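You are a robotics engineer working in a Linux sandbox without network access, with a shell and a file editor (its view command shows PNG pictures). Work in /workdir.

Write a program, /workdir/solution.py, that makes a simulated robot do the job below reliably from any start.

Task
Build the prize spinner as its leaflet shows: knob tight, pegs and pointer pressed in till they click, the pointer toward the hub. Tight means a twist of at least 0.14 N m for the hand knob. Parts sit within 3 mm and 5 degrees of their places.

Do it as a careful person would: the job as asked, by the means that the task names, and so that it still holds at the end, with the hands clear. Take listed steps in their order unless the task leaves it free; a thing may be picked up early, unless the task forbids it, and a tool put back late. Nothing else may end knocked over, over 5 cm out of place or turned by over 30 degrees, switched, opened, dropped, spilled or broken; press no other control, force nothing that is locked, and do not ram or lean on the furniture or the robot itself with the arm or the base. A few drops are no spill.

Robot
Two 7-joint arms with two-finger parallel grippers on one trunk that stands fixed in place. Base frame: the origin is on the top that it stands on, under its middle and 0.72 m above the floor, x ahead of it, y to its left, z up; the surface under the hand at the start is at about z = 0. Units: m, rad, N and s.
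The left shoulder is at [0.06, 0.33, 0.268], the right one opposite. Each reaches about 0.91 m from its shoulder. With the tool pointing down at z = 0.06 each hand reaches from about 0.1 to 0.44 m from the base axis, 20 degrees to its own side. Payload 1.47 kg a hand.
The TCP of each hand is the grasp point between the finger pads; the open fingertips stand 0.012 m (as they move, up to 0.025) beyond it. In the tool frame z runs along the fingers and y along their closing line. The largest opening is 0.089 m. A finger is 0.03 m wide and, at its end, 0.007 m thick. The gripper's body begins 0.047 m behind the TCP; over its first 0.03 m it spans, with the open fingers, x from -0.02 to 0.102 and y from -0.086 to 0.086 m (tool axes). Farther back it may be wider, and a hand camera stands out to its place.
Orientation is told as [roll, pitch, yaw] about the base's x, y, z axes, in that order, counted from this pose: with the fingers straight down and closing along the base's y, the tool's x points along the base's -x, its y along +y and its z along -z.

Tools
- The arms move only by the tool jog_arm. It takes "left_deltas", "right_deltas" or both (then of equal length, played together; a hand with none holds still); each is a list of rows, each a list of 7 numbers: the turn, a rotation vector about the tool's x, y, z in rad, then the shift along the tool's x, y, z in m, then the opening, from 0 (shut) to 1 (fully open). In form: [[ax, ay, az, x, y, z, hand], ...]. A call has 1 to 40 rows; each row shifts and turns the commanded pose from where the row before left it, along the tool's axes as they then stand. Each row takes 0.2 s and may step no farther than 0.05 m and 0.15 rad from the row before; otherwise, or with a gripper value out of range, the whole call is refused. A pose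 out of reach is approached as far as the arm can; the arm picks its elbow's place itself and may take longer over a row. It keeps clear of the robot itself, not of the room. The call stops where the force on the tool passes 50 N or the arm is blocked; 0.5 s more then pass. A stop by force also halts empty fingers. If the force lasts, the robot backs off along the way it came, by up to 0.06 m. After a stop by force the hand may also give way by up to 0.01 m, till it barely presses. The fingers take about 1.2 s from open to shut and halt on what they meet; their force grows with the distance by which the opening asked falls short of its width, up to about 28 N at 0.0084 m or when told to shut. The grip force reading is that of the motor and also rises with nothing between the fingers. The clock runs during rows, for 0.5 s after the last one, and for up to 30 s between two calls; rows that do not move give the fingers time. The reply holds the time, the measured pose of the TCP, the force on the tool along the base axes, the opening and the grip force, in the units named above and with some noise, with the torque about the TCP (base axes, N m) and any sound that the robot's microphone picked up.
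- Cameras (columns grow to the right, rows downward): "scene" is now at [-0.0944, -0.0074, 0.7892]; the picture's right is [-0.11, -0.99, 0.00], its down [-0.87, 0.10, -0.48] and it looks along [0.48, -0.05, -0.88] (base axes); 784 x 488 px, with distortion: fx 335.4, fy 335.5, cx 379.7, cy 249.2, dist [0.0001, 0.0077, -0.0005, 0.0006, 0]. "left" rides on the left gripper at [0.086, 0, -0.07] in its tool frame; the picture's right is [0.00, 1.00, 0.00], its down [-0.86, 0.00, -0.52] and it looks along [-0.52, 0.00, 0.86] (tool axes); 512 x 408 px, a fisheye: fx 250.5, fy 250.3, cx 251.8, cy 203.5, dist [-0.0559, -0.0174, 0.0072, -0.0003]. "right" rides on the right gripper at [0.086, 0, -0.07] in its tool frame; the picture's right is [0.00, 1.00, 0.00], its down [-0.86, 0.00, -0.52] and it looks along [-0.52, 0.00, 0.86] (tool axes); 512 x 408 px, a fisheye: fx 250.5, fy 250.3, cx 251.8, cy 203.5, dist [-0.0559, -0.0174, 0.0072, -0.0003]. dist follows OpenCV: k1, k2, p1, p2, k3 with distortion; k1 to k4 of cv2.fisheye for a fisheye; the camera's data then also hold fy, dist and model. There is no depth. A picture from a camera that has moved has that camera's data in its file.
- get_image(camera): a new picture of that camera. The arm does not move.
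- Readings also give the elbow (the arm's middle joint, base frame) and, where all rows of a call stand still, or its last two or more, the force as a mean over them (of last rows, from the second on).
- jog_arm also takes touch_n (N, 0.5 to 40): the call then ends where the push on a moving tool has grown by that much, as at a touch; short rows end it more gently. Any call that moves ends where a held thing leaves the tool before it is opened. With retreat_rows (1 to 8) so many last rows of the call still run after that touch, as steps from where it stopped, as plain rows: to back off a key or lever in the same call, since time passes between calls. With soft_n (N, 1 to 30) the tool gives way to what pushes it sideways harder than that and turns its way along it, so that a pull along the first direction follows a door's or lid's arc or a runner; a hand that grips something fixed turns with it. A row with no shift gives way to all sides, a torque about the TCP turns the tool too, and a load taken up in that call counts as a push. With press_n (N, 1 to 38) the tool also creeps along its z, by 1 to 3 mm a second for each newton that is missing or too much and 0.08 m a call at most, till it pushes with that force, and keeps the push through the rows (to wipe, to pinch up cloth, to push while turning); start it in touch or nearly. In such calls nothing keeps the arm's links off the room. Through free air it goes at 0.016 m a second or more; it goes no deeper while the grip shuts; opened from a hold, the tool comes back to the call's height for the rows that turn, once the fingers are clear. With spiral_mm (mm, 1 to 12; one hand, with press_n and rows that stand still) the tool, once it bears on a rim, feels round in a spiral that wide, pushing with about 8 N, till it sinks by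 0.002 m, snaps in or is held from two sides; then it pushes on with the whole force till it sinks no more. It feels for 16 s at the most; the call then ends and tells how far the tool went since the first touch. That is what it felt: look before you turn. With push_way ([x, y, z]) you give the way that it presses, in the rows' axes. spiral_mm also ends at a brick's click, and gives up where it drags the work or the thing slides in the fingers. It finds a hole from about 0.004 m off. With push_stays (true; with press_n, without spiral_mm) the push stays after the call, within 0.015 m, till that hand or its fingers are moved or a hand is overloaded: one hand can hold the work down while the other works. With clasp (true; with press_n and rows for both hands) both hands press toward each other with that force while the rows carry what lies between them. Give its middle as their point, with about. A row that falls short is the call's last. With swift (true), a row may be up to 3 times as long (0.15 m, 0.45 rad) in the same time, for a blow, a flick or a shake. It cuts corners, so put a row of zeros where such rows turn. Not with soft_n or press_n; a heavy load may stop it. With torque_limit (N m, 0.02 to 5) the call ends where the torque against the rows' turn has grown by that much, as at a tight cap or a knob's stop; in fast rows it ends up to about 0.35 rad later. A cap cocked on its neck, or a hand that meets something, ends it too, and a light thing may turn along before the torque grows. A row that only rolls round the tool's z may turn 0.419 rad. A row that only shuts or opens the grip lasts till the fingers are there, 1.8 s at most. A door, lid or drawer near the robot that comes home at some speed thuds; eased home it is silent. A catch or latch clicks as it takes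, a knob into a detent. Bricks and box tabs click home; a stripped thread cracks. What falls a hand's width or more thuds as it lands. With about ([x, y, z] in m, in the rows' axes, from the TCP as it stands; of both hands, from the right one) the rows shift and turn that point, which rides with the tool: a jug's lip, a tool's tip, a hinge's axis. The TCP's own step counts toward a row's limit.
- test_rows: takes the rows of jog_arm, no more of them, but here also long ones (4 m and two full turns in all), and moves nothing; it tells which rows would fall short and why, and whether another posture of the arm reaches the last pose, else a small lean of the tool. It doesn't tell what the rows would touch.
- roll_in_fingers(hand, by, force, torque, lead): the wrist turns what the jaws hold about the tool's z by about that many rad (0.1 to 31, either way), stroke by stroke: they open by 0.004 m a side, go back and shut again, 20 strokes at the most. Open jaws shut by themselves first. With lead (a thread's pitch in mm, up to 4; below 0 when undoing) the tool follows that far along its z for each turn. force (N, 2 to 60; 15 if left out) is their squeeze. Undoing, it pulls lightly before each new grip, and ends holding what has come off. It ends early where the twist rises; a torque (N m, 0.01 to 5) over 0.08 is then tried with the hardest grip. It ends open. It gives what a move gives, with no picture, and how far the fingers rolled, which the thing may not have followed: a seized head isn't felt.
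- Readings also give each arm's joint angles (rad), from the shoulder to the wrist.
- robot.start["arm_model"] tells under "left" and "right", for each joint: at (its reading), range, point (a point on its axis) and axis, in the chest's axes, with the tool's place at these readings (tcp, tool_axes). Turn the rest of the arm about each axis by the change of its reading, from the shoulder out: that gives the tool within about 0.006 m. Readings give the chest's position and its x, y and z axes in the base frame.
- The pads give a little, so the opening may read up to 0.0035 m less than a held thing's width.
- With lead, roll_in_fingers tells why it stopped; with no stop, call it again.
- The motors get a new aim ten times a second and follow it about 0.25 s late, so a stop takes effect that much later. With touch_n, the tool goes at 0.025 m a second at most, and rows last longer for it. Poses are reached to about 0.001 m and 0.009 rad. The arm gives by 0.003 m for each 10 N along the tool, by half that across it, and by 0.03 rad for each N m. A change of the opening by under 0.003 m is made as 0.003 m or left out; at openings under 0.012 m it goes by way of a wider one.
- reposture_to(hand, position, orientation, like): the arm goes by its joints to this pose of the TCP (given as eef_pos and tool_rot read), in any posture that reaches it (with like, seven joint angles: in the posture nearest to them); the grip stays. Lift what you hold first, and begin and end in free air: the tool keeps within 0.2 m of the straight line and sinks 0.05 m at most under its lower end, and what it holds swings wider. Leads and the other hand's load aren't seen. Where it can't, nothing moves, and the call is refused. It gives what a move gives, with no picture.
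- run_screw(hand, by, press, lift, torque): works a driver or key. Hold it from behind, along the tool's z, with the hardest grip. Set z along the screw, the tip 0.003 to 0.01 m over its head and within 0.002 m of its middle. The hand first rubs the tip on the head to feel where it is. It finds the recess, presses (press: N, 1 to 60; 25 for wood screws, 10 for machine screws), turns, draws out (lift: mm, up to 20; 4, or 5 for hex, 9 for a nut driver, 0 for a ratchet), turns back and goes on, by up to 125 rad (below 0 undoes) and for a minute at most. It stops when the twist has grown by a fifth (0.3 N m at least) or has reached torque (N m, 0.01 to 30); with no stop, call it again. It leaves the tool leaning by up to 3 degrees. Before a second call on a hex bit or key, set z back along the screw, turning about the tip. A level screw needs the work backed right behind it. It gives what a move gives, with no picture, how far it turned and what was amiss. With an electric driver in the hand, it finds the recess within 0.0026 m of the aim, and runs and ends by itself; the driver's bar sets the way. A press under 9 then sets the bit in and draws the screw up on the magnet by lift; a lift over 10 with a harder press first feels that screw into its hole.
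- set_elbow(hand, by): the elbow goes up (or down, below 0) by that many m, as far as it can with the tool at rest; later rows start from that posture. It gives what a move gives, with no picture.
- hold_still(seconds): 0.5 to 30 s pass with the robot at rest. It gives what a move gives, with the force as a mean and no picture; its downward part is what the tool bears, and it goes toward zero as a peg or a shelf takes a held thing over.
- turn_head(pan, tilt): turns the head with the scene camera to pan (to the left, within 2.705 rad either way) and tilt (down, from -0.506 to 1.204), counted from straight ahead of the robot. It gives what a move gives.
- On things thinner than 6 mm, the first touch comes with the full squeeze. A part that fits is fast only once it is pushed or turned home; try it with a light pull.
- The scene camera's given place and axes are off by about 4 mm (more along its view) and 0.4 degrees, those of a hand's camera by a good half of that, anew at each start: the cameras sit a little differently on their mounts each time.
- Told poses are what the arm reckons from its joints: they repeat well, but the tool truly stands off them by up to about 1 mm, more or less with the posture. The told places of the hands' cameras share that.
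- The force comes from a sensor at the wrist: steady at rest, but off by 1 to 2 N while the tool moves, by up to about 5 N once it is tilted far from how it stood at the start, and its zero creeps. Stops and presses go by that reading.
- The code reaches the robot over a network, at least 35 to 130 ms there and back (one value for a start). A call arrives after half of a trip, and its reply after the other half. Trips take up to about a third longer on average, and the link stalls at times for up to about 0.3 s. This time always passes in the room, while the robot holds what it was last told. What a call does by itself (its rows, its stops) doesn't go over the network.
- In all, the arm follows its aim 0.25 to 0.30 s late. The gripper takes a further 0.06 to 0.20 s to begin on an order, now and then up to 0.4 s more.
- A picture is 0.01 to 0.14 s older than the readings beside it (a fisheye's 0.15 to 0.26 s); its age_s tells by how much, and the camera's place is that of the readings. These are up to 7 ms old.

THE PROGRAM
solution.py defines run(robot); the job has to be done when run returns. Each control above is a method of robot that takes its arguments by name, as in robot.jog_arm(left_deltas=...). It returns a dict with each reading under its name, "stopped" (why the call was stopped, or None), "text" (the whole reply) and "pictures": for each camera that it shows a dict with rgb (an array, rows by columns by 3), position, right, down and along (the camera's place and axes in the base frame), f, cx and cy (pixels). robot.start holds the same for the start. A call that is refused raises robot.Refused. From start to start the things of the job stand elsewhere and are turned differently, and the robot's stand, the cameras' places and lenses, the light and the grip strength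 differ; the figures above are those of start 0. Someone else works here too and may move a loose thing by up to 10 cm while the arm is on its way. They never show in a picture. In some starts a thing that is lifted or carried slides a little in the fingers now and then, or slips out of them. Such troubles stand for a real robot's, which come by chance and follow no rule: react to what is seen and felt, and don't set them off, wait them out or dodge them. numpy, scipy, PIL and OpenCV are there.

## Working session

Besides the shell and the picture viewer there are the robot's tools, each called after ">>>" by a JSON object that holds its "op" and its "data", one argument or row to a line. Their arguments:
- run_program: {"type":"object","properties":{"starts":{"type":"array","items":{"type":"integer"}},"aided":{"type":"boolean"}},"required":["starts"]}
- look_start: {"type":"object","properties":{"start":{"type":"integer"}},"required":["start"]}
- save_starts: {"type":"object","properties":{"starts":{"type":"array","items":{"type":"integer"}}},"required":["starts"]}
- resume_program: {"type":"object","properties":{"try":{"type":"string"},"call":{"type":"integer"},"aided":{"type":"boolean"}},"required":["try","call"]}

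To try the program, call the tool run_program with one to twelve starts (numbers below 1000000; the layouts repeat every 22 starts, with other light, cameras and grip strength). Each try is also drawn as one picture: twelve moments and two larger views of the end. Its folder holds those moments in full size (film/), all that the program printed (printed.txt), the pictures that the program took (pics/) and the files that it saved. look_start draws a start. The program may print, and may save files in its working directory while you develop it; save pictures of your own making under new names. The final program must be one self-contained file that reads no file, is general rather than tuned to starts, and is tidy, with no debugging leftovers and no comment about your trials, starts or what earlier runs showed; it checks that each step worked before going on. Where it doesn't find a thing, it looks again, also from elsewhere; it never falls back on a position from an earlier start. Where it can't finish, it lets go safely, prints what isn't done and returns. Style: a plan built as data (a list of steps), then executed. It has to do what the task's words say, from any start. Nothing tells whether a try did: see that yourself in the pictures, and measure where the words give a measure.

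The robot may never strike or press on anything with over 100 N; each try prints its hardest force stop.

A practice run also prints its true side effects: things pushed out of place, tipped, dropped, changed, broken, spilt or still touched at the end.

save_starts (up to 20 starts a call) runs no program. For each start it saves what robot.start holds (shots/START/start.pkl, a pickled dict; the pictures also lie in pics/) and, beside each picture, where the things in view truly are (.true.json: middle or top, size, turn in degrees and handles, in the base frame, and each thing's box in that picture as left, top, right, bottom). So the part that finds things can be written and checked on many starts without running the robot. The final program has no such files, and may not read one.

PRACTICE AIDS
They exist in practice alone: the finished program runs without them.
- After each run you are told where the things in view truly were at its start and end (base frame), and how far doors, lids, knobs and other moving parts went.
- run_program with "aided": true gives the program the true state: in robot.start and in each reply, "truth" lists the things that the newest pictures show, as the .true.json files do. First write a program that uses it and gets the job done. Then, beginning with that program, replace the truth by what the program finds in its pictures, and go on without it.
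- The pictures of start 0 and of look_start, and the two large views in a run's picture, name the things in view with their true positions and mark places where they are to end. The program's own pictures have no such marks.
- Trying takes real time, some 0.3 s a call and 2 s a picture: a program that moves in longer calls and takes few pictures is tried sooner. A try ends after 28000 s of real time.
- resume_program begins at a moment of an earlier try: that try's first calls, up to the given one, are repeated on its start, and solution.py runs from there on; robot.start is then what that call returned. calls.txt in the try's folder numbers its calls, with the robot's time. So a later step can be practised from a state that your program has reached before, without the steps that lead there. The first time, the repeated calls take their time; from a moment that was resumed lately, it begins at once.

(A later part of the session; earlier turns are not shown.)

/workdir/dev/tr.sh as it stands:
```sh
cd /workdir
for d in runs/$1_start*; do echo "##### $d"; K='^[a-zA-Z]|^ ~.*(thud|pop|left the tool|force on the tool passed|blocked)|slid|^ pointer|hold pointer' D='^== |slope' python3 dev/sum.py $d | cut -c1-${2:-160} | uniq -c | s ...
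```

>>> {"op": "run_program", "data": {
  "starts": [1034,1035,1036,1037,1038,1039,1040,1041,1042,1043,1044,1045]
}}

```text
start 1034: the program ran to its end; ended at 1031 s after 607 calls; force stops 0; side effects: none; picture: runs/083_start1034/film.png
truly, at the start (base frame, m): spinner plinth middle [0.304, -0.084, 0.055], turned -91.0 degrees; axle collar middle [0.233, 0.322, 0.019], turned -91.0 degrees; thrust bearing middle [0.232, 0.247, 0.017], turned -91.0 degrees; thick washer middle [0.366, -0.402, 0.022], turned -91.0 degrees; painted wheel middle [0.405, 0.268, 0.026], turned -91.0 degrees; wheel peg middle [0.222, -0.228, 0.029], turned -1.0 degrees; wheel peg middle [0.222, -0.286, 0.029], turned -1.0 degrees; wheel peg middle [0.221, -0.344, 0.029], turned -1.0 degrees; wheel peg middle [0.221, -0.402, 0.029], turned -1.0 degrees; wheel peg middle [0.282, -0.228, 0.029], turned -1.0 degrees; wheel peg middle [0.282, -0.286, 0.029], turned -1.0 degrees; wheel peg middle [0.281, -0.344, 0.029], turned -1.0 degrees; wheel peg middle [0.281, -0.402, 0.029], turned -1.0 degrees; hand knob middle [0.367, -0.324, 0.023], turned -1.0 degrees; wheel pointer middle [0.366, -0.244, 0.046], turned -91.0 degrees; spinner board middle [0.344, -0.034, 0.013], turned -91.0 degrees
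truly, at the end (base frame, m): spinner plinth middle [0.304, -0.084, 0.055], turned -91.0 degrees; thick washer middle [0.279, -0.083, 0.088], turned -143.0 degrees; painted wheel middle [0.279, -0.083, 0.072], turned -91.0 degrees; wheel peg middle [0.311, -0.009, 0.075], turned 174.0 degrees; wheel peg middle [0.204, -0.113, 0.076], turned -25.0 degrees; wheel peg middle [0.205, -0.052, 0.075], turned -54.0 degrees; wheel peg middle [0.353, -0.115, 0.076], turned 142.0 degrees; wheel peg middle [0.354, -0.054, 0.075], turned 144.0 degrees; wheel peg middle [0.247, -0.157, 0.075], turned 21.0 degrees; wheel peg middle [0.309, -0.158, 0.076], turned 68.0 degrees; wheel peg middle [0.249, -0.009, 0.076], turned -83.0 degrees; hand knob middle [0.279, -0.084, 0.102], turned 97.0 degrees; wheel pointer middle [0.385, -0.086, 0.056], turned -91.0 degrees; spinner board middle [0.344, -0.034, 0.013], turned -91.0 degrees; leaflet middle [0.626, -0.291, 0.133], turned -92.0 degrees; leaflet middle [0.632, 0.17, 0.133], turned -90.0 degrees

start 1035: the program ran to its end; ended at 1107 s after 682 calls; force stops 0; side effects: none; picture: runs/083_start1035/film.png
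truly, at the start (base frame, m): spinner plinth middle [0.296, -0.073, 0.055], turned -91.0 degrees; axle collar middle [0.229, 0.334, 0.019], turned -91.0 degrees; thrust bearing middle [0.227, 0.259, 0.017], turned -91.0 degrees; thick washer middle [0.354, -0.392, 0.022], turned -91.0 degrees; painted wheel middle [0.401, 0.278, 0.026], turned -91.0 degrees; wheel peg middle [0.213, -0.216, 0.029], turned -1.0 degrees; wheel peg middle [0.211, -0.274, 0.029], turned -1.0 degrees; wheel peg middle [0.21, -0.332, 0.029], turned -1.0 degrees; wheel peg middle [0.209, -0.39, 0.029], turned -1.0 degrees; wheel peg middle [0.273, -0.217, 0.029], turned -1.0 degrees; wheel peg middle [0.271, -0.275, 0.029], turned -1.0 degrees; wheel peg middle [0.27, -0.333, 0.029], turned -1.0 degrees; wheel peg middle [0.269, -0.391, 0.029], turned -1.0 degrees; hand knob middle [0.356, -0.314, 0.023], turned -1.0 degrees; wheel pointer middle [0.356, -0.234, 0.046], turned -91.0 degrees; leaflet middle [0.632, 0.17, 0.133], turned -90.0 degrees
truly, at the end (base frame, m): spinner plinth middle [0.296, -0.073, 0.055], turned -91.0 degrees; thick washer middle [0.271, -0.072, 0.088], turned -142.0 degrees; painted wheel middle [0.272, -0.072, 0.072], turned -92.0 degrees; wheel peg middle [0.244, 0.003, 0.076], turned -144.0 degrees; wheel peg middle [0.238, -0.145, 0.076], turned 16.0 degrees; wheel peg middle [0.196, -0.1, 0.075], turned -21.0 degrees; wheel peg middle [0.345, -0.106, 0.076], turned 142.0 degrees; wheel peg middle [0.347, -0.045, 0.075], turned 129.0 degrees; wheel peg middle [0.199, -0.038, 0.075], turned -73.0 degrees; wheel peg middle [0.299, -0.147, 0.075], turned 70.0 degrees; wheel peg middle [0.305, 0.001, 0.076], turned -130.0 degrees; hand knob middle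 [0.271, -0.072, 0.102], turned 97.0 degrees; wheel pointer middle [0.378, -0.074, 0.056], turned -92.0 degrees; spinner board middle [0.337, -0.024, 0.013], turned -91.0 degrees; leaflet middle [0.626, -0.294, 0.133], turned -90.0 degrees; leaflet middle [0.632, 0.17, 0.133], turned -90.0 degrees

start 1036: the program ran to its end; ended at 991 s after 582 calls; force stops 0; side effects: none; picture: runs/083_start1036/film.png
truly, at the start (base frame, m): spinner plinth middle [0.323, -0.092, 0.055], turned -90.0 degrees; axle collar middle [0.249, 0.313, 0.019], turned -90.0 degrees; thrust bearing middle [0.249, 0.238, 0.017], turned -90.0 degrees; thick washer middle [0.388, -0.41, 0.022], turned -90.0 degrees; painted wheel middle [0.422, 0.261, 0.026], turned -90.0 degrees; wheel peg middle [0.243, -0.237, 0.029], turned 0.0 degrees; wheel peg middle [0.243, -0.295, 0.029], turned 0.0 degrees; wheel peg middle [0.243, -0.353, 0.029], turned 0.0 degrees; wheel peg middle [0.243, -0.411, 0.029], turned 0.0 degrees; wheel peg middle [0.303, -0.237, 0.029], turned 0.0 degrees; wheel peg middle [0.303, -0.295, 0.029], turned 0.0 degrees; wheel peg middle [0.303, -0.353, 0.029], turned 0.0 degrees; wheel peg middle [0.303, -0.411, 0.029], turned 0.0 degrees; hand knob middle [0.388, -0.332, 0.023], turned 0.0 degrees; wheel pointer middle [0.387, -0.252, 0.046], turned -90.0 degrees; spinner board middle [0.364, -0.042, 0.013], turned -90.0 degrees
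truly, at the end (base frame, m): spinner plinth middle [0.323, -0.093, 0.055], turned -90.0 degrees; thick washer middle [0.298, -0.093, 0.088], turned -150.0 degrees; painted wheel middle [0.298, -0.092, 0.072], turned -91.0 degrees; wheel peg middle [0.373, -0.063, 0.075], turned 132.0 degrees; wheel peg middle [0.224, -0.122, 0.075], turned -21.0 degrees; wheel peg middle [0.224, -0.061, 0.076], turned -41.0 degrees; wheel peg middle [0.372, -0.124, 0.076], turned 144.0 degrees; wheel peg middle [0.268, -0.018, 0.076], turned -113.0 degrees; wheel peg middle [0.328, -0.167, 0.076], turned 69.0 degrees; wheel peg middle [0.267, -0.166, 0.075], turned 39.0 degrees; wheel peg middle [0.33, -0.018, 0.076], turned -128.0 degrees; hand knob middle [0.298, -0.093, 0.102], turned 96.0 degrees; wheel pointer middle [0.405, -0.093, 0.056], turned -88.0 degrees; spinner board middle [0.364, -0.042, 0.013], turned -90.0 degrees; leaflet middle [0.632, -0.27, 0.133], turned -90.0 degrees; leaflet middle [0.632, 0.17, 0.133], turned -90.0 degrees

start 1037: the program ran to its end; ended at 1088 s after 678 calls; force stops 0; side effects: none; picture: runs/083_start1037/film.png
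truly, at the start (base frame, m): spinner plinth middle [0.299, -0.072, 0.055], turned -91.0 degrees; axle collar middle [0.229, 0.334, 0.019], turned -91.0 degrees; thrust bearing middle [0.228, 0.259, 0.017], turned -91.0 degrees; thick washer middle [0.359, -0.391, 0.022], turned -91.0 degrees; painted wheel middle [0.402, 0.28, 0.026], turned -91.0 degrees; wheel peg middle [0.217, -0.216, 0.029], turned -1.0 degrees; wheel peg middle [0.216, -0.274, 0.029], turned -1.0 degrees; wheel peg middle [0.215, -0.332, 0.029], turned -1.0 degrees; wheel peg middle [0.214, -0.39, 0.029], turned -1.0 degrees; wheel peg middle [0.277, -0.217, 0.029], turned -1.0 degrees; wheel peg middle [0.276, -0.275, 0.029], turned -1.0 degrees; wheel peg middle [0.275, -0.333, 0.029], turned -1.0 degrees; wheel peg middle [0.274, -0.391, 0.029], turned -1.0 degrees; hand knob middle [0.36, -0.313, 0.023], turned -1.0 degrees; wheel pointer middle [0.36, -0.233, 0.046], turned -91.0 degrees; spinner board middle [0.339, -0.023, 0.013], turned -91.0 degrees
truly, at the end (base frame, m): spinner plinth middle [0.298, -0.073, 0.055], turned -91.0 degrees; thick washer middle [0.274, -0.072, 0.088], turned -144.0 degrees; painted wheel middle [0.274, -0.072, 0.072], turned -91.0 degrees; wheel peg middle [0.245, 0.003, 0.076], turned -143.0 degrees; wheel peg middle [0.241, -0.146, 0.076], turned 18.0 degrees; wheel peg middle [0.199, -0.101, 0.076], turned -21.0 degrees; wheel peg middle [0.348, -0.105, 0.075], turned 141.0 degrees; wheel peg middle [0.349, -0.043, 0.075], turned 128.0 degrees; wheel peg middle [0.306, 0.001, 0.075], turned -157.0 degrees; wheel peg middle [0.303, -0.147, 0.076], turned 68.0 degrees; wheel peg middle [0.2, -0.04, 0.075], turned -39.0 degrees; hand knob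 middle [0.273, -0.072, 0.102], turned 96.0 degrees; wheel pointer middle [0.38, -0.075, 0.056], turned -90.0 degrees; spinner board middle [0.339, -0.023, 0.013], turned -91.0 degrees; leaflet middle [0.632, 0.22, 0.133], turned -90.0 degrees; leaflet middle [0.632, -0.22, 0.133], turned -90.0 degrees

start 1038: the program ran to its end; ended at 1006 s after 603 calls; force stops 0; side effects: none; picture: runs/083_start1038/film.png
truly, at the start (base frame, m): spinner plinth middle [0.322, -0.085, 0.055], turned -90.0 degrees; axle collar middle [0.246, 0.32, 0.019], turned -90.0 degrees; thrust bearing middle [0.246, 0.245, 0.017], turned -90.0 degrees; thick washer middle [0.388, -0.403, 0.022], turned -90.0 degrees; painted wheel middle [0.419, 0.268, 0.026], turned -90.0 degrees; wheel peg middle [0.242, -0.23, 0.029], turned 0.0 degrees; wheel peg middle [0.243, -0.288, 0.029], turned 0.0 degrees; wheel peg middle [0.243, -0.346, 0.029], turned 0.0 degrees; wheel peg middle [0.243, -0.404, 0.029], turned 0.0 degrees; wheel peg middle [0.302, -0.23, 0.029], turned 0.0 degrees; wheel peg middle [0.303, -0.288, 0.029], turned 0.0 degrees; wheel peg middle [0.303, -0.346, 0.029], turned 0.0 degrees; wheel peg middle [0.303, -0.404, 0.029], turned 0.0 degrees; hand knob middle [0.388, -0.325, 0.023], turned 0.0 degrees; wheel pointer middle [0.386, -0.245, 0.046], turned -90.0 degrees; spinner board middle [0.362, -0.035, 0.013], turned -90.0 degrees
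truly, at the end (base frame, m): spinner plinth middle [0.322, -0.086, 0.055], turned -90.0 degrees; thick washer middle [0.297, -0.085, 0.088], turned -147.0 degrees; painted wheel middle [0.297, -0.085, 0.072], turned -91.0 degrees; wheel peg middle [0.267, -0.011, 0.075], turned -139.0 degrees; wheel peg middle [0.223, -0.054, 0.076], turned -69.0 degrees; wheel peg middle [0.223, -0.115, 0.075], turned -7.0 degrees; wheel peg middle [0.371, -0.117, 0.075], turned 143.0 degrees; wheel peg middle [0.372, -0.055, 0.076], turned 155.0 degrees; wheel peg middle [0.266, -0.159, 0.075], turned 23.0 degrees; wheel peg middle [0.327, -0.16, 0.076], turned 81.0 degrees; wheel peg middle [0.329, -0.011, 0.076], turned -128.0 degrees; hand knob middle [0.297, -0.086, 0.102], turned 96.0 degrees; wheel pointer middle [0.403, -0.085, 0.056], turned -90.0 degrees; spinner board middle [0.362, -0.035, 0.013], turned -90.0 degrees; leaflet middle [0.632, -0.27, 0.133], turned -90.0 degrees; leaflet middle [0.632, 0.17, 0.133], turned -90.0 degrees

start 1039: the program ran to its end; ended at 1427 s after 933 calls; force stops 0; side effects: none; picture: runs/083_start1039/film.png
truly, at the start (base frame, m): spinner plinth middle [0.302, -0.073, 0.055], turned -88.0 degrees; axle collar middle [0.21, 0.328, 0.019], turned -88.0 degrees; thrust bearing middle [0.213, 0.253, 0.017], turned -88.0 degrees; thick washer middle [0.38, -0.388, 0.022], turned -88.0 degrees; painted wheel middle [0.385, 0.283, 0.026], turned -88.0 degrees; wheel peg middle [0.228, -0.222, 0.029], turned 2.0 degrees; wheel peg middle [0.231, -0.28, 0.029], turned 2.0 degrees; wheel peg middle [0.233, -0.338, 0.029], turned 2.0 degrees; wheel peg middle [0.236, -0.396, 0.029], turned 2.0 degrees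; wheel peg middle [0.288, -0.219, 0.029], turned 2.0 degrees; wheel peg middle [0.291, -0.277, 0.029], turned 2.0 degrees; wheel peg middle [0.293, -0.335, 0.029], turned 2.0 degrees; wheel peg middle [0.296, -0.393, 0.029], turned 2.0 degrees; hand knob middle [0.377, -0.31, 0.023], turned 2.0 degrees; wheel pointer middle [0.372, -0.231, 0.046], turned -88.0 degrees; spinner board middle [0.34, -0.022, 0.013], turned -88.0 degrees
truly, at the end (base frame, m): spinner plinth middle [0.304, -0.075, 0.055], turned -88.0 degrees; thick washer middle [0.279, -0.076, 0.088], turned -148.0 degrees; painted wheel middle [0.278, -0.076, 0.072], turned -87.0 degrees; wheel peg middle [0.203, -0.05, 0.075], turned -92.0 degrees; wheel peg middle [0.252, -0.152, 0.075], turned 27.0 degrees; wheel peg middle [0.206, -0.111, 0.075], turned -3.0 degrees; wheel peg middle [0.243, -0.004, 0.075], turned -77.0 degrees; wheel peg middle [0.354, -0.103, 0.075], turned 106.0 degrees; wheel peg middle [0.305, 0.0, 0.076], turned -153.0 degrees; wheel peg middle [0.313, -0.148, 0.075], turned 84.0 degrees; wheel peg middle [0.351, -0.041, 0.075], turned -169.0 degrees; hand knob middle [0.279, -0.076, 0.102], turned 97.0 degrees; wheel pointer middle [0.385, -0.072, 0.056], turned -86.0 degrees; spinner board middle [0.34, -0.022, 0.013], turned -88.0 degrees; leaflet middle [0.632, 0.22, 0.133], turned -90.0 degrees; leaflet middle [0.632, -0.22, 0.133], turned -90.0 degrees

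start 1040: the program ran to its end; ended at 1078 s after 639 calls; force stops 0; side effects: none; picture: runs/083_start1040/film.png
truly, at the start (base frame, m): spinner plinth middle [0.318, -0.094, 0.055], turned -90.0 degrees; axle collar middle [0.24, 0.31, 0.019], turned -90.0 degrees; thrust bearing middle [0.241, 0.235, 0.017], turned -90.0 degrees; thick washer middle [0.384, -0.412, 0.022], turned -90.0 degrees; painted wheel middle [0.414, 0.259, 0.026], turned -90.0 degrees; wheel peg middle [0.238, -0.24, 0.029], turned 0.0 degrees; wheel peg middle [0.239, -0.298, 0.029], turned 0.0 degrees; wheel peg middle [0.239, -0.356, 0.029], turned 0.0 degrees; wheel peg middle [0.239, -0.414, 0.029], turned 0.0 degrees; wheel peg middle [0.298, -0.24, 0.029], turned 0.0 degrees; wheel peg middle [0.299, -0.298, 0.029], turned 0.0 degrees; wheel peg middle [0.299, -0.356, 0.029], turned 0.0 degrees; wheel peg middle [0.299, -0.414, 0.029], turned 0.0 degrees; hand knob middle [0.384, -0.334, 0.023], turned 0.0 degrees; wheel pointer middle [0.382, -0.254, 0.046], turned -90.0 degrees; leaflet middle [0.632, 0.17, 0.133], turned -90.0 degrees
truly, at the end (base frame, m): spinner plinth middle [0.317, -0.095, 0.055], turned -90.0 degrees; thick washer middle [0.292, -0.095, 0.088], turned -148.0 degrees; painted wheel middle [0.292, -0.094, 0.072], turned -89.0 degrees; wheel peg middle [0.261, -0.021, 0.075], turned -137.0 degrees; wheel peg middle [0.263, -0.169, 0.075], turned 24.0 degrees; wheel peg middle [0.219, -0.126, 0.075], turned 8.0 degrees; wheel peg middle [0.367, -0.124, 0.075], turned 144.0 degrees; wheel peg middle [0.366, -0.063, 0.075], turned 156.0 degrees; wheel peg middle [0.324, -0.168, 0.076], turned 71.0 degrees; wheel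 peg middle [0.218, -0.065, 0.076], turned -41.0 degrees; wheel peg middle [0.322, -0.02, 0.076], turned -125.0 degrees; hand knob middle [0.292, -0.095, 0.102], turned 99.0 degrees; wheel pointer middle [0.399, -0.094, 0.056], turned -93.0 degrees; spinner board middle [0.357, -0.044, 0.013], turned -90.0 degrees; leaflet middle [0.632, -0.27, 0.133], turned -90.0 degrees; leaflet middle [0.632, 0.17, 0.133], turned -90.0 degrees

start 1041: the program ran to its end; ended at 1172 s after 752 calls; force stops 0; side effects: none; picture: runs/083_start1041/film.png
truly, at the start (base frame, m): spinner plinth middle [0.305, -0.073, 0.055], turned -92.0 degrees; axle collar middle [0.241, 0.334, 0.019], turned -92.0 degrees; thrust bearing middle [0.239, 0.259, 0.017], turned -92.0 degrees; thick washer middle [0.361, -0.392, 0.022], turned -92.0 degrees; painted wheel middle [0.412, 0.277, 0.026], turned -92.0 degrees; wheel peg middle [0.221, -0.216, 0.029], turned -2.0 degrees; wheel peg middle [0.22, -0.274, 0.029], turned -2.0 degrees; wheel peg middle [0.218, -0.332, 0.029], turned -2.0 degrees; wheel peg middle [0.216, -0.39, 0.029], turned -2.0 degrees; wheel peg middle [0.281, -0.217, 0.029], turned -2.0 degrees; wheel peg middle [0.28, -0.275, 0.029], turned -2.0 degrees; wheel peg middle [0.278, -0.333, 0.029], turned -2.0 degrees; wheel peg middle [0.276, -0.391, 0.029], turned -2.0 degrees; hand knob middle [0.363, -0.314, 0.023], turned -2.0 degrees; wheel pointer middle [0.364, -0.234, 0.046], turned -92.0 degrees; spinner board middle [0.346, -0.024, 0.013], turned -92.0 degrees
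truly, at the end (base frame, m): spinner plinth middle [0.305, -0.072, 0.055], turned -92.0 degrees; thick washer middle [0.28, -0.071, 0.088], turned -146.0 degrees; painted wheel middle [0.28, -0.071, 0.072], turned -93.0 degrees; wheel peg middle [0.315, 0.002, 0.076], turned 172.0 degrees; wheel peg middle [0.207, -0.036, 0.076], turned -51.0 degrees; wheel peg middle [0.246, -0.143, 0.076], turned 23.0 degrees; wheel peg middle [0.353, -0.105, 0.075], turned 140.0 degrees; wheel peg middle [0.253, 0.005, 0.075], turned -140.0 degrees; wheel peg middle [0.356, -0.043, 0.075], turned 152.0 degrees; wheel peg middle [0.307, -0.146, 0.075], turned 69.0 degrees; wheel peg middle [0.205, -0.098, 0.075], turned 2.0 degrees; hand knob middle [0.28, -0.071, 0.102], turned 44.0 degrees; wheel pointer middle [0.386, -0.075, 0.056], turned -91.0 degrees; spinner board middle [0.346, -0.024, 0.013], turned -92.0 degrees; leaflet middle [0.632, 0.22, 0.133], turned -90.0 degrees; leaflet middle [0.632, -0.22, 0.133], turned -90.0 degrees

start 1042: the program ran to its end; ended at 1027 s after 615 calls; force stops 0; side effects: none; picture: runs/083_start1042/film.png
truly, at the start (base frame, m): spinner plinth middle [0.31, -0.084, 0.055], turned -90.0 degrees; axle collar middle [0.233, 0.32, 0.019], turned -90.0 degrees; thrust bearing middle [0.233, 0.245, 0.017], turned -90.0 degrees; thick washer middle [0.376, -0.402, 0.022], turned -90.0 degrees; painted wheel middle [0.406, 0.269, 0.026], turned -90.0 degrees; wheel peg middle [0.23, -0.23, 0.029], turned 0.0 degrees; wheel peg middle [0.231, -0.288, 0.029], turned 0.0 degrees; wheel peg middle [0.231, -0.346, 0.029], turned 0.0 degrees; wheel peg middle [0.231, -0.404, 0.029], turned 0.0 degrees;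 wheel peg middle [0.29, -0.23, 0.029], turned 0.0 degrees; wheel peg middle [0.291, -0.288, 0.029], turned 0.0 degrees; wheel peg middle [0.291, -0.346, 0.029], turned 0.0 degrees; wheel peg middle [0.291, -0.404, 0.029], turned 0.0 degrees; hand knob middle [0.376, -0.324, 0.023], turned 0.0 degrees; wheel pointer middle [0.374, -0.244, 0.046], turned -90.0 degrees; spinner board middle [0.35, -0.034, 0.013], turned -90.0 degrees
truly, at the end (base frame, m): spinner plinth middle [0.31, -0.086, 0.055], turned -90.0 degrees; thick washer middle [0.285, -0.086, 0.088], turned -146.0 degrees; painted wheel middle [0.285, -0.086, 0.072], turned -90.0 degrees; wheel peg middle [0.255, -0.011, 0.075], turned -136.0 degrees; wheel peg middle [0.211, -0.054, 0.075], turned -69.0 degrees; wheel peg middle [0.21, -0.116, 0.075], turned -5.0 degrees; wheel peg middle [0.359, -0.118, 0.075], turned 145.0 degrees; wheel peg middle [0.36, -0.056, 0.075], turned 148.0 degrees; wheel peg middle [0.254, -0.16, 0.075], turned 23.0 degrees; wheel peg middle [0.315, -0.16, 0.076], turned 81.0 degrees; wheel peg middle [0.316, -0.012, 0.075], turned -128.0 degrees; hand knob middle [0.285, -0.086, 0.102], turned 98.0 degrees; wheel pointer middle [0.391, -0.085, 0.056], turned -91.0 degrees; spinner board middle [0.35, -0.035, 0.013], turned -90.0 degrees; leaflet middle [0.63, -0.285, 0.133], turned -90.0 degrees; leaflet middle [0.632, 0.17, 0.133], turned -90.0 degrees

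start 1043: the program ran to its end; ended at 1058 s after 647 calls; force stops 0; side effects: none; picture: runs/083_start1043/film.png
truly, at the start (base frame, m): spinner plinth middle [0.314, -0.082, 0.055], turned -90.0 degrees; axle collar middle [0.237, 0.323, 0.019], turned -90.0 degrees; thrust bearing middle [0.237, 0.248, 0.017], turned -90.0 degrees; thick washer middle [0.381, -0.4, 0.022], turned -90.0 degrees; painted wheel middle [0.41, 0.272, 0.026], turned -90.0 degrees; wheel peg middle [0.235, -0.227, 0.029], turned 0.0 degrees; wheel peg middle [0.236, -0.285, 0.029], turned 0.0 degrees; wheel peg middle [0.236, -0.343, 0.029], turned 0.0 degrees; wheel peg middle [0.236, -0.401, 0.029], turned 0.0 degrees; wheel peg middle [0.295, -0.227, 0.029], turned 0.0 degrees; wheel peg middle [0.296, -0.285, 0.029], turned 0.0 degrees; wheel peg middle [0.296, -0.343, 0.029], turned 0.0 degrees; wheel peg middle [0.296, -0.401, 0.029], turned 0.0 degrees; hand knob middle [0.381, -0.322, 0.023], turned 0.0 degrees; wheel pointer middle [0.379, -0.242, 0.046], turned -90.0 degrees; spinner board middle [0.354, -0.032, 0.013], turned -90.0 degrees
truly, at the end (base frame, m): spinner plinth middle [0.314, -0.082, 0.055], turned -90.0 degrees; thick washer middle [0.289, -0.082, 0.088], turned -146.0 degrees; painted wheel middle [0.289, -0.082, 0.072], turned -90.0 degrees; wheel peg middle [0.32, -0.007, 0.076], turned 175.0 degrees; wheel peg middle [0.215, -0.113, 0.076], turned -24.0 degrees; wheel peg middle [0.258, -0.156, 0.076], turned 38.0 degrees; wheel peg middle [0.363, -0.112, 0.075], turned 144.0 degrees; wheel peg middle [0.258, -0.008, 0.076], turned -116.0 degrees; wheel peg middle [0.32, -0.156, 0.076], turned 68.0 degrees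; wheel peg middle [0.363, -0.051, 0.075], turned 163.0 degrees; wheel peg middle [0.215, -0.051, 0.076], turned -38.0 degrees; hand knob middle [0.289, -0.082, 0.102], turned 97.0 degrees; wheel pointer middle [0.395, -0.083, 0.056], turned -88.0 degrees; spinner board middle [0.354, -0.032, 0.013], turned -90.0 degrees; leaflet middle [0.632, -0.27, 0.133], turned -90.0 degrees; leaflet middle [0.632, 0.17, 0.133], turned -90.0 degrees

start 1044: the program ran to its end; ended at 1112 s after 666 calls; force stops 0; side effects: none; picture: runs/083_start1044/film.png
truly, at the start (base frame, m): spinner plinth middle [0.317, -0.091, 0.055], turned -91.0 degrees; axle collar middle [0.25, 0.315, 0.019], turned -91.0 degrees; thrust bearing middle [0.248, 0.24, 0.017], turned -91.0 degrees; thick washer middle [0.375, -0.41, 0.022], turned -91.0 degrees; painted wheel middle [0.421, 0.26, 0.026], turned -91.0 degrees; wheel peg middle [0.234, -0.235, 0.029], turned -1.0 degrees; wheel peg middle [0.233, -0.293, 0.029], turned -1.0 degrees; wheel peg middle [0.231, -0.351, 0.029], turned -1.0 degrees; wheel peg middle [0.23, -0.409, 0.029], turned -1.0 degrees; wheel peg middle [0.294, -0.236, 0.029], turned -1.0 degrees; wheel peg middle [0.293, -0.294, 0.029], turned -1.0 degrees; wheel peg middle [0.291, -0.352, 0.029], turned -1.0 degrees; wheel peg middle [0.29, -0.41, 0.029], turned -1.0 degrees; hand knob middle [0.377, -0.332, 0.023], turned -1.0 degrees; wheel pointer middle [0.377, -0.252, 0.046], turned -91.0 degrees; spinner board middle [0.358, -0.042, 0.013], turned -91.0 degrees
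truly, at the end (base frame, m): spinner plinth middle [0.316, -0.091, 0.055], turned -91.0 degrees; thick washer middle [0.292, -0.091, 0.088], turned -145.0 degrees; painted wheel middle [0.292, -0.091, 0.072], turned -92.0 degrees; wheel peg middle [0.218, -0.058, 0.076], turned -97.0 degrees; wheel peg middle [0.259, -0.164, 0.075], turned 19.0 degrees; wheel peg middle [0.217, -0.119, 0.076], turned 10.0 degrees; wheel peg middle [0.365, -0.123, 0.075], turned 143.0 degrees; wheel peg middle [0.324, -0.017, 0.075], turned -167.0 degrees; wheel peg middle [0.32, -0.166, 0.075], turned 67.0 degrees; wheel peg middle [0.367, -0.062, 0.075], turned 145.0 degrees; wheel peg middle [0.263, -0.016, 0.075], turned -83.0 degrees; hand knob middle [0.291, -0.091, 0.102], turned 95.0 degrees; wheel pointer middle [0.398, -0.093, 0.056], turned -89.0 degrees; spinner board middle [0.358, -0.042, 0.013], turned -91.0 degrees; leaflet middle [0.632, -0.27, 0.133], turned -90.0 degrees; leaflet middle [0.632, 0.17, 0.133], turned -90.0 degrees

start 1045: the program ran to its end; ended at 947 s after 577 calls; force stops 0; side effects: none; picture: runs/083_start1045/film.png
truly, at the start (base frame, m): spinner plinth middle [0.309, -0.078, 0.055], turned -87.0 degrees; axle collar middle [0.213, 0.323, 0.019], turned -87.0 degrees; thrust bearing middle [0.216, 0.248, 0.017], turned -87.0 degrees; thick washer middle [0.39, -0.392, 0.022], turned -87.0 degrees; painted wheel middle [0.388, 0.28, 0.026], turned -87.0 degrees; wheel peg middle [0.236, -0.227, 0.029], turned 3.0 degrees; wheel peg middle [0.239, -0.285, 0.029], turned 3.0 degrees; wheel peg middle [0.242, -0.343, 0.029], turned 3.0 degrees; wheel peg middle [0.245, -0.4, 0.029], turned 3.0 degrees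; wheel peg middle [0.296, -0.224, 0.029], turned 3.0 degrees; wheel peg middle [0.299, -0.282, 0.029], turned 3.0 degrees; wheel peg middle [0.302, -0.339, 0.029], turned 3.0 degrees; wheel peg middle [0.305, -0.397, 0.029], turned 3.0 degrees; hand knob middle [0.386, -0.314, 0.023], turned 3.0 degrees; wheel pointer middle [0.38, -0.234, 0.046], turned -87.0 degrees; spinner board middle [0.346, -0.026, 0.013], turned -87.0 degrees
truly, at the end (base frame, m): spinner plinth middle [0.308, -0.078, 0.055], turned -87.0 degrees; thick washer middle [0.284, -0.079, 0.088], turned -144.0 degrees; painted wheel middle [0.284, -0.079, 0.072], turned -86.0 degrees; wheel peg middle [0.356, -0.043, 0.075], turned 138.0 degrees; wheel peg middle [0.208, -0.053, 0.075], turned -63.0 degrees; wheel peg middle [0.212, -0.114, 0.076], turned 9.0 degrees; wheel peg middle [0.36, -0.105, 0.076], turned 146.0 degrees; wheel peg middle [0.31, -0.003, 0.075], turned -158.0 degrees; wheel peg middle [0.258, -0.155, 0.075], turned 28.0 degrees; wheel peg middle [0.319, -0.151, 0.075], turned 88.0 degrees; wheel peg middle [0.248, -0.007, 0.076], turned -78.0 degrees; hand knob middle [0.283, -0.079, 0.102], turned 98.0 degrees; wheel pointer middle [0.39, -0.074, 0.056], turned -86.0 degrees; spinner board middle [0.346, -0.026, 0.013], turned -87.0 degrees; leaflet middle [0.632, 0.22, 0.133], turned -90.0 degrees; leaflet middle [0.632, -0.22, 0.133], turned -90.0 degrees
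```

```bash
cd /workdir && sh dev/tr.sh 083 200 12 | head -150
```

```text
##### runs/083_start1034
 hold pointer [-0.73 -0.48 -0.00] [0.15 -0.25 0.51] sup 0.72 0.79 | 0.76 shift 0.0
 hold pointer [0.50 0.07 -0.00] [0.03 -0.34 0.07] sup 0.70 0.78 | 0.69 shift 0.5
 pointer [-0.73 -0.34 0.] 0.94 92
The spinner is built.
##### runs/083_start1035
 hold pointer [0.42 -0.30 0.] [0.04 -0.03 1.08] sup 0.87 0.86 | 0.82 shift 1.0
 hold pointer [-0.19 -0.16 -0.00] [0.01 0.02 1.22] sup 0.71 0.72 | 0.74 shift 0.0
 pointer [0.26 0.72 0.] 0.94 92
The spinner is built.
##### runs/083_start1036
   > <slid? 0.61 0.48>
 hold pointer [0.30 -1.01 -0.00] [0.06 -0.16 1.25] sup 0.73 0.74 | 0.71 shift 0.0
 hold pointer [0.01 0.18 -0.00] [0.19 -0.14 -1.25] sup 0.73 0.78 | 0.72 shift 0.0
 pointer [-0.91 0.31 0.] 0.98 102
The spinner is built.
##### runs/083_start1037
 hold pointer [1.11 -0.38 0.00] [-0.10 -0.18 1.93] sup 0.78 0.76 | 0.67 shift 0.5
 hold pointer [-0.62 -0.40 0.00] [-0.41 0.00 -1.23] sup 0.75 0.75 | 0.78 shift 0.0
 pointer [-0.91 -0.78 0.] 0.94 92
The spinner is built.
##### runs/083_start1038
 hold pointer [-0.52 -0.34 0.00] [0.08 -0.18 0.82] sup 0.77 0.78 | 0.78 shift -0.5
 hold pointer [0.10 0.10 0.00] [0.12 -0.15 0.76] sup 0.75 0.74 | 0.82 shift 0.0
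 pointer [-0.16 0.91 0.] 0.88 92
The spinner is built.
##### runs/083_start1039
   > <slid? 0.22 0.49>
 ~ 63 jog_arm ['stopped in row 5 (left hand): the held thing left the tool; the commanded pose is now the measured one']
put the bearing on the axle: the bearing slipped out of the fingers
put the bearing on the axle: the bearing did not slide onto the axle
   > <slid? 0.00 0.47>
 hold pointer [0.41 -0.70 0.00] [-0.27 0.18 0.79] sup 0.71 0.74 | 0.77 shift 0.5
 hold pointer [0.32 0.04 0.] [-0.06 -0.13 -0.08] sup 0.80 0.77 | 0.75 shift 0.5
 pointer [-0.17 0.40 0.] 0.94 92
The spinner is built.
##### runs/083_start1040
 hold pointer [1.02 -0.51 -0.00] [-0.14 0.02 1.65] sup 0.74 0.72 | 0.67 shift 1.0
 hold pointer [-0.61 -0.56 0.00] [0.11 0.13 3.45] sup 0.73 0.74 | 0.72 shift 0.0
 pointer [-0.25 0.43 0.] 0.92 92
The spinner is built.
##### runs/083_start1041
 hold pointer [0.21 0.13 -0.00] [-0.04 -0.20 1.40] sup 0.70 0.70 | 0.66 shift 0.0
 hold pointer [-0.16 -0.15 0.00] [-0.13 -0.15 -1.90] sup 0.77 0.76 | 0.72 shift -0.5
 pointer [-0.99 -1.35 0.] 0.92 93
The spinner is built.
##### runs/083_start1042
 hold pointer [-0.75 -0.82 0.00] [0.39 -3.12 1.73] sup 0.63 0.75 | 0.66 shift -1.0
 hold pointer [0.00 0.07 0.] [-0.06 0.00 0.35] sup 0.83 0.83 | 0.73 shift 0.0
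 pointer [-0.34 -0.30 0.] 0.92 92
The spinner is built.
##### runs/083_start1043
put the washer on the axle: the washer did not slide onto the axle
 hold pointer [0.60 -0.40 -0.00] [-0.24 -0.25 1.43] sup 0.74 0.75 | 0.75 shift 1.0
 hold pointer [0.16 -0.06 -0.00] [-0.24 -0.14 -0.69] sup 0.72 0.72 | 0.75 shift 0.5
 pointer [-0.79 0.06 0.] 0.94 94
The spinner is built.
##### runs/083_start1044
 hold pointer [1.19 -0.49 0.00] [-0.20 -0.29 0.63] sup 0.70 0.68 | 0.70 shift 1.0
 hold pointer [-0.44 -0.14 -0.00] [-0.09 -0.20 -1.29] sup 0.69 0.71 | 0.72 shift 0.5
 pointer [-0.21 0.22 0.] 0.86 103
The spinner is built.
##### runs/083_start1045
 hold pointer [0.86 -0.36 0.00] [-0.09 -0.30 0.43] sup 0.64 0.69 | 0.68 shift 0.5
 hold pointer [-0.26 -0.14 0.00] [-0.05 -0.29 0.36] sup 0.74 0.71 | 0.75 shift -0.5
 pointer [0.04 1.09 0.] 0.90 103
The spinner is built.
```

```bash
cd /workdir && cat dev/build.sh dev/tr.sh; ls runs | tail -14
```

```text
# build.sh [final | - | statefile] [stop step] [extra file]
cd /workdir
if [ "$1" = final ]; then cat src/[a-f]*.py | grep -v '#dbg$' > solution.py; else cat src/[a-f]*.py dev/dbg.py > solution.py
if [ -f "$1" ]; then echo "RESUME = $(cat $1)" >> solution.py; python3 -c "print('call',eval(open('$1').read())['call'])"; fi
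if [ -n "$2" ]; then echo "STOP = $2" >> solution.py; fi
if [ -n "$3" ]; then cat $3 >> solution.py; fi
fi
python3 -c "import solution"; wc -l solution.py
cd /workdir
for d in runs/$1_start*; do echo "##### $d"; K='^[a-zA-Z]|^ ~.*(thud|pop|left the tool|force on the tool passed|blocked)|slid|^ pointer|hold pointer' D='^== |slope' python3 dev/sum.py $d | cut -c1-${2:-160} | uniq -c | sed 's/^ *1 //' | head -${3:-24}; done
081_start1025
082_start1025
083_start1034
083_start1035
083_start1036
083_start1037
083_start1038
083_start1039
083_start1040
083_start1041
083_start1042
083_start1043
083_start1044
083_start1045
```

```bash
cd /workdir && for d in runs/083_start*; do echo "## $d"; grep -i -E 'twist|tight' $d/printed.txt | tail -3 | cut -c1-220; done; echo; wc runs/083_start1041/printed.txt runs/083_start1039/printed.txt runs/083_start1043/printed.txt
```

```text
## runs/083_start1034
   ~ 187 roll_in_fingers ['fingers rolled: 2.723', 'strokes: 3', 'stopped: the twist at the wrist rose to the torque asked for']
  rolled [-0.0976 -0.5357 88.4241] the twist at the wrist rose to the torque asked for [0.1 0.  0.7] 1.913571053936358
  twist 0.21 158.1363514561072 0.01
## runs/083_start1035
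   ~ 188 roll_in_fingers ['fingers rolled: 2.845', 'strokes: 3', 'stopped: the twist at the wrist rose to the torque asked for']
  rolled [ 0.1398 -0.4462 84.3952] the twist at the wrist rose to the torque asked for [-0.8 -0.5  0.4] 1.8004121611615571
  twist 0.19 153.66739524572222 0.01
## runs/083_start1036
   ~ 189 roll_in_fingers ['fingers rolled: 2.705', 'strokes: 3', 'stopped: the twist at the wrist rose to the torque asked for']
  rolled [-0.1697  0.0928 85.6755] the twist at the wrist rose to the torque asked for [-0.2 -0.3  0.1] 1.822024358025691
  twist 0.19 149.19823849996092 0.0
## runs/083_start1037
  rolled [-0.8653  0.0114 85.9732] the twist at the wrist rose to the torque asked for [-0.2  0.2  0.1] 1.876476481740859
  twist 0.16999999999999998 157.7929778512567 0.01
  twist 0.25 157.10542849709972 0.01
## runs/083_start1038
   ~ 192 roll_in_fingers ['fingers rolled: 2.705', 'strokes: 3', 'stopped: the twist at the wrist rose to the torque asked for']
  rolled [-0.0926 -0.0069 85.2926] the twist at the wrist rose to the torque asked for [ 1.1 -0.7  0. ] 1.874693962553511
  twist 0.22 153.26598101399517 0.0
## runs/083_start1039
   ~ 285 roll_in_fingers ['fingers rolled: 2.723', 'strokes: 3', 'stopped: the twist at the wrist rose to the torque asked for']
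  rolled [-0.2436 -0.6225 86.3562] the twist at the wrist rose to the torque asked for [-0.5 -0.6  0.1] 1.8248692875021884
  twist 0.19 153.60975569107367 0.02
## runs/083_start1040
  rolled [-0.8793  0.6799 86.2409] the twist at the wrist rose to the torque asked for [ 0.7 -0.6  0.2] 1.7891091414249687
  twist 0.13 147.70823310513632 -0.01
  twist 0.2 147.02068375097934 -0.01
## runs/083_start1041
   ~ 201 roll_in_fingers ['fingers rolled: 2.845', 'strokes: 3', 'stopped: the twist at the wrist rose to the torque asked for']
  rolled [-0.6952  0.4036 84.5484] the twist at the wrist rose to the torque asked for [-0.5  0.8 -0.3] 1.6377006118171789
  twist 0.22 143.29651537871885 -0.01
## runs/083_start1042
   ~ 184 roll_in_fingers ['fingers rolled: 2.723', 'strokes: 3', 'stopped: the twist at the wrist rose to the torque asked for']
  rolled [-0.4063 -0.3026 89.3653] the twist at the wrist rose to the torque asked for [ 0.1 -0.1 -1. ] 1.850961574809234
  twist 0.19 153.38057257302134 0.0
## runs/083_start1043
  rolled [ 0.0271 -0.8937 85.5146] the twist at the wrist rose to the torque asked for [-0.2 -0.2 -0.4] 1.8349397703403447
  twist 0.13 152.23471427873497 0.0
  twist 0.2 152.00553116068266 0.0
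## runs/083_start1044
   ~ 193 roll_in_fingers ['fingers rolled: 2.74', 'strokes: 3', 'stopped: the twist at the wrist rose to the torque asked for']
  rolled [-0.0396 -0.3369 88.6533] the twist at the wrist rose to the torque asked for [ 0.3 -0.2  0.2] 1.865621948264487
  twist 0.2 152.69325240236438 0.02
## runs/083_start1045
  rolled [-0.3105 -0.7817 86.5408] the twist at the wrist rose to the torque asked for [-0.1  0.  -0.1] 1.8742032133424509
  twist 0.14 155.6153371575316 0.0
  twist 0.22 154.98508358288768 0.0

 3587  5319 32708 runs/083_start1041/printed.txt
 3711  6402 38355 runs/083_start1039/printed.txt
 3501  4446 28124 runs/083_start1043/printed.txt
10799 16167 99187 total
```

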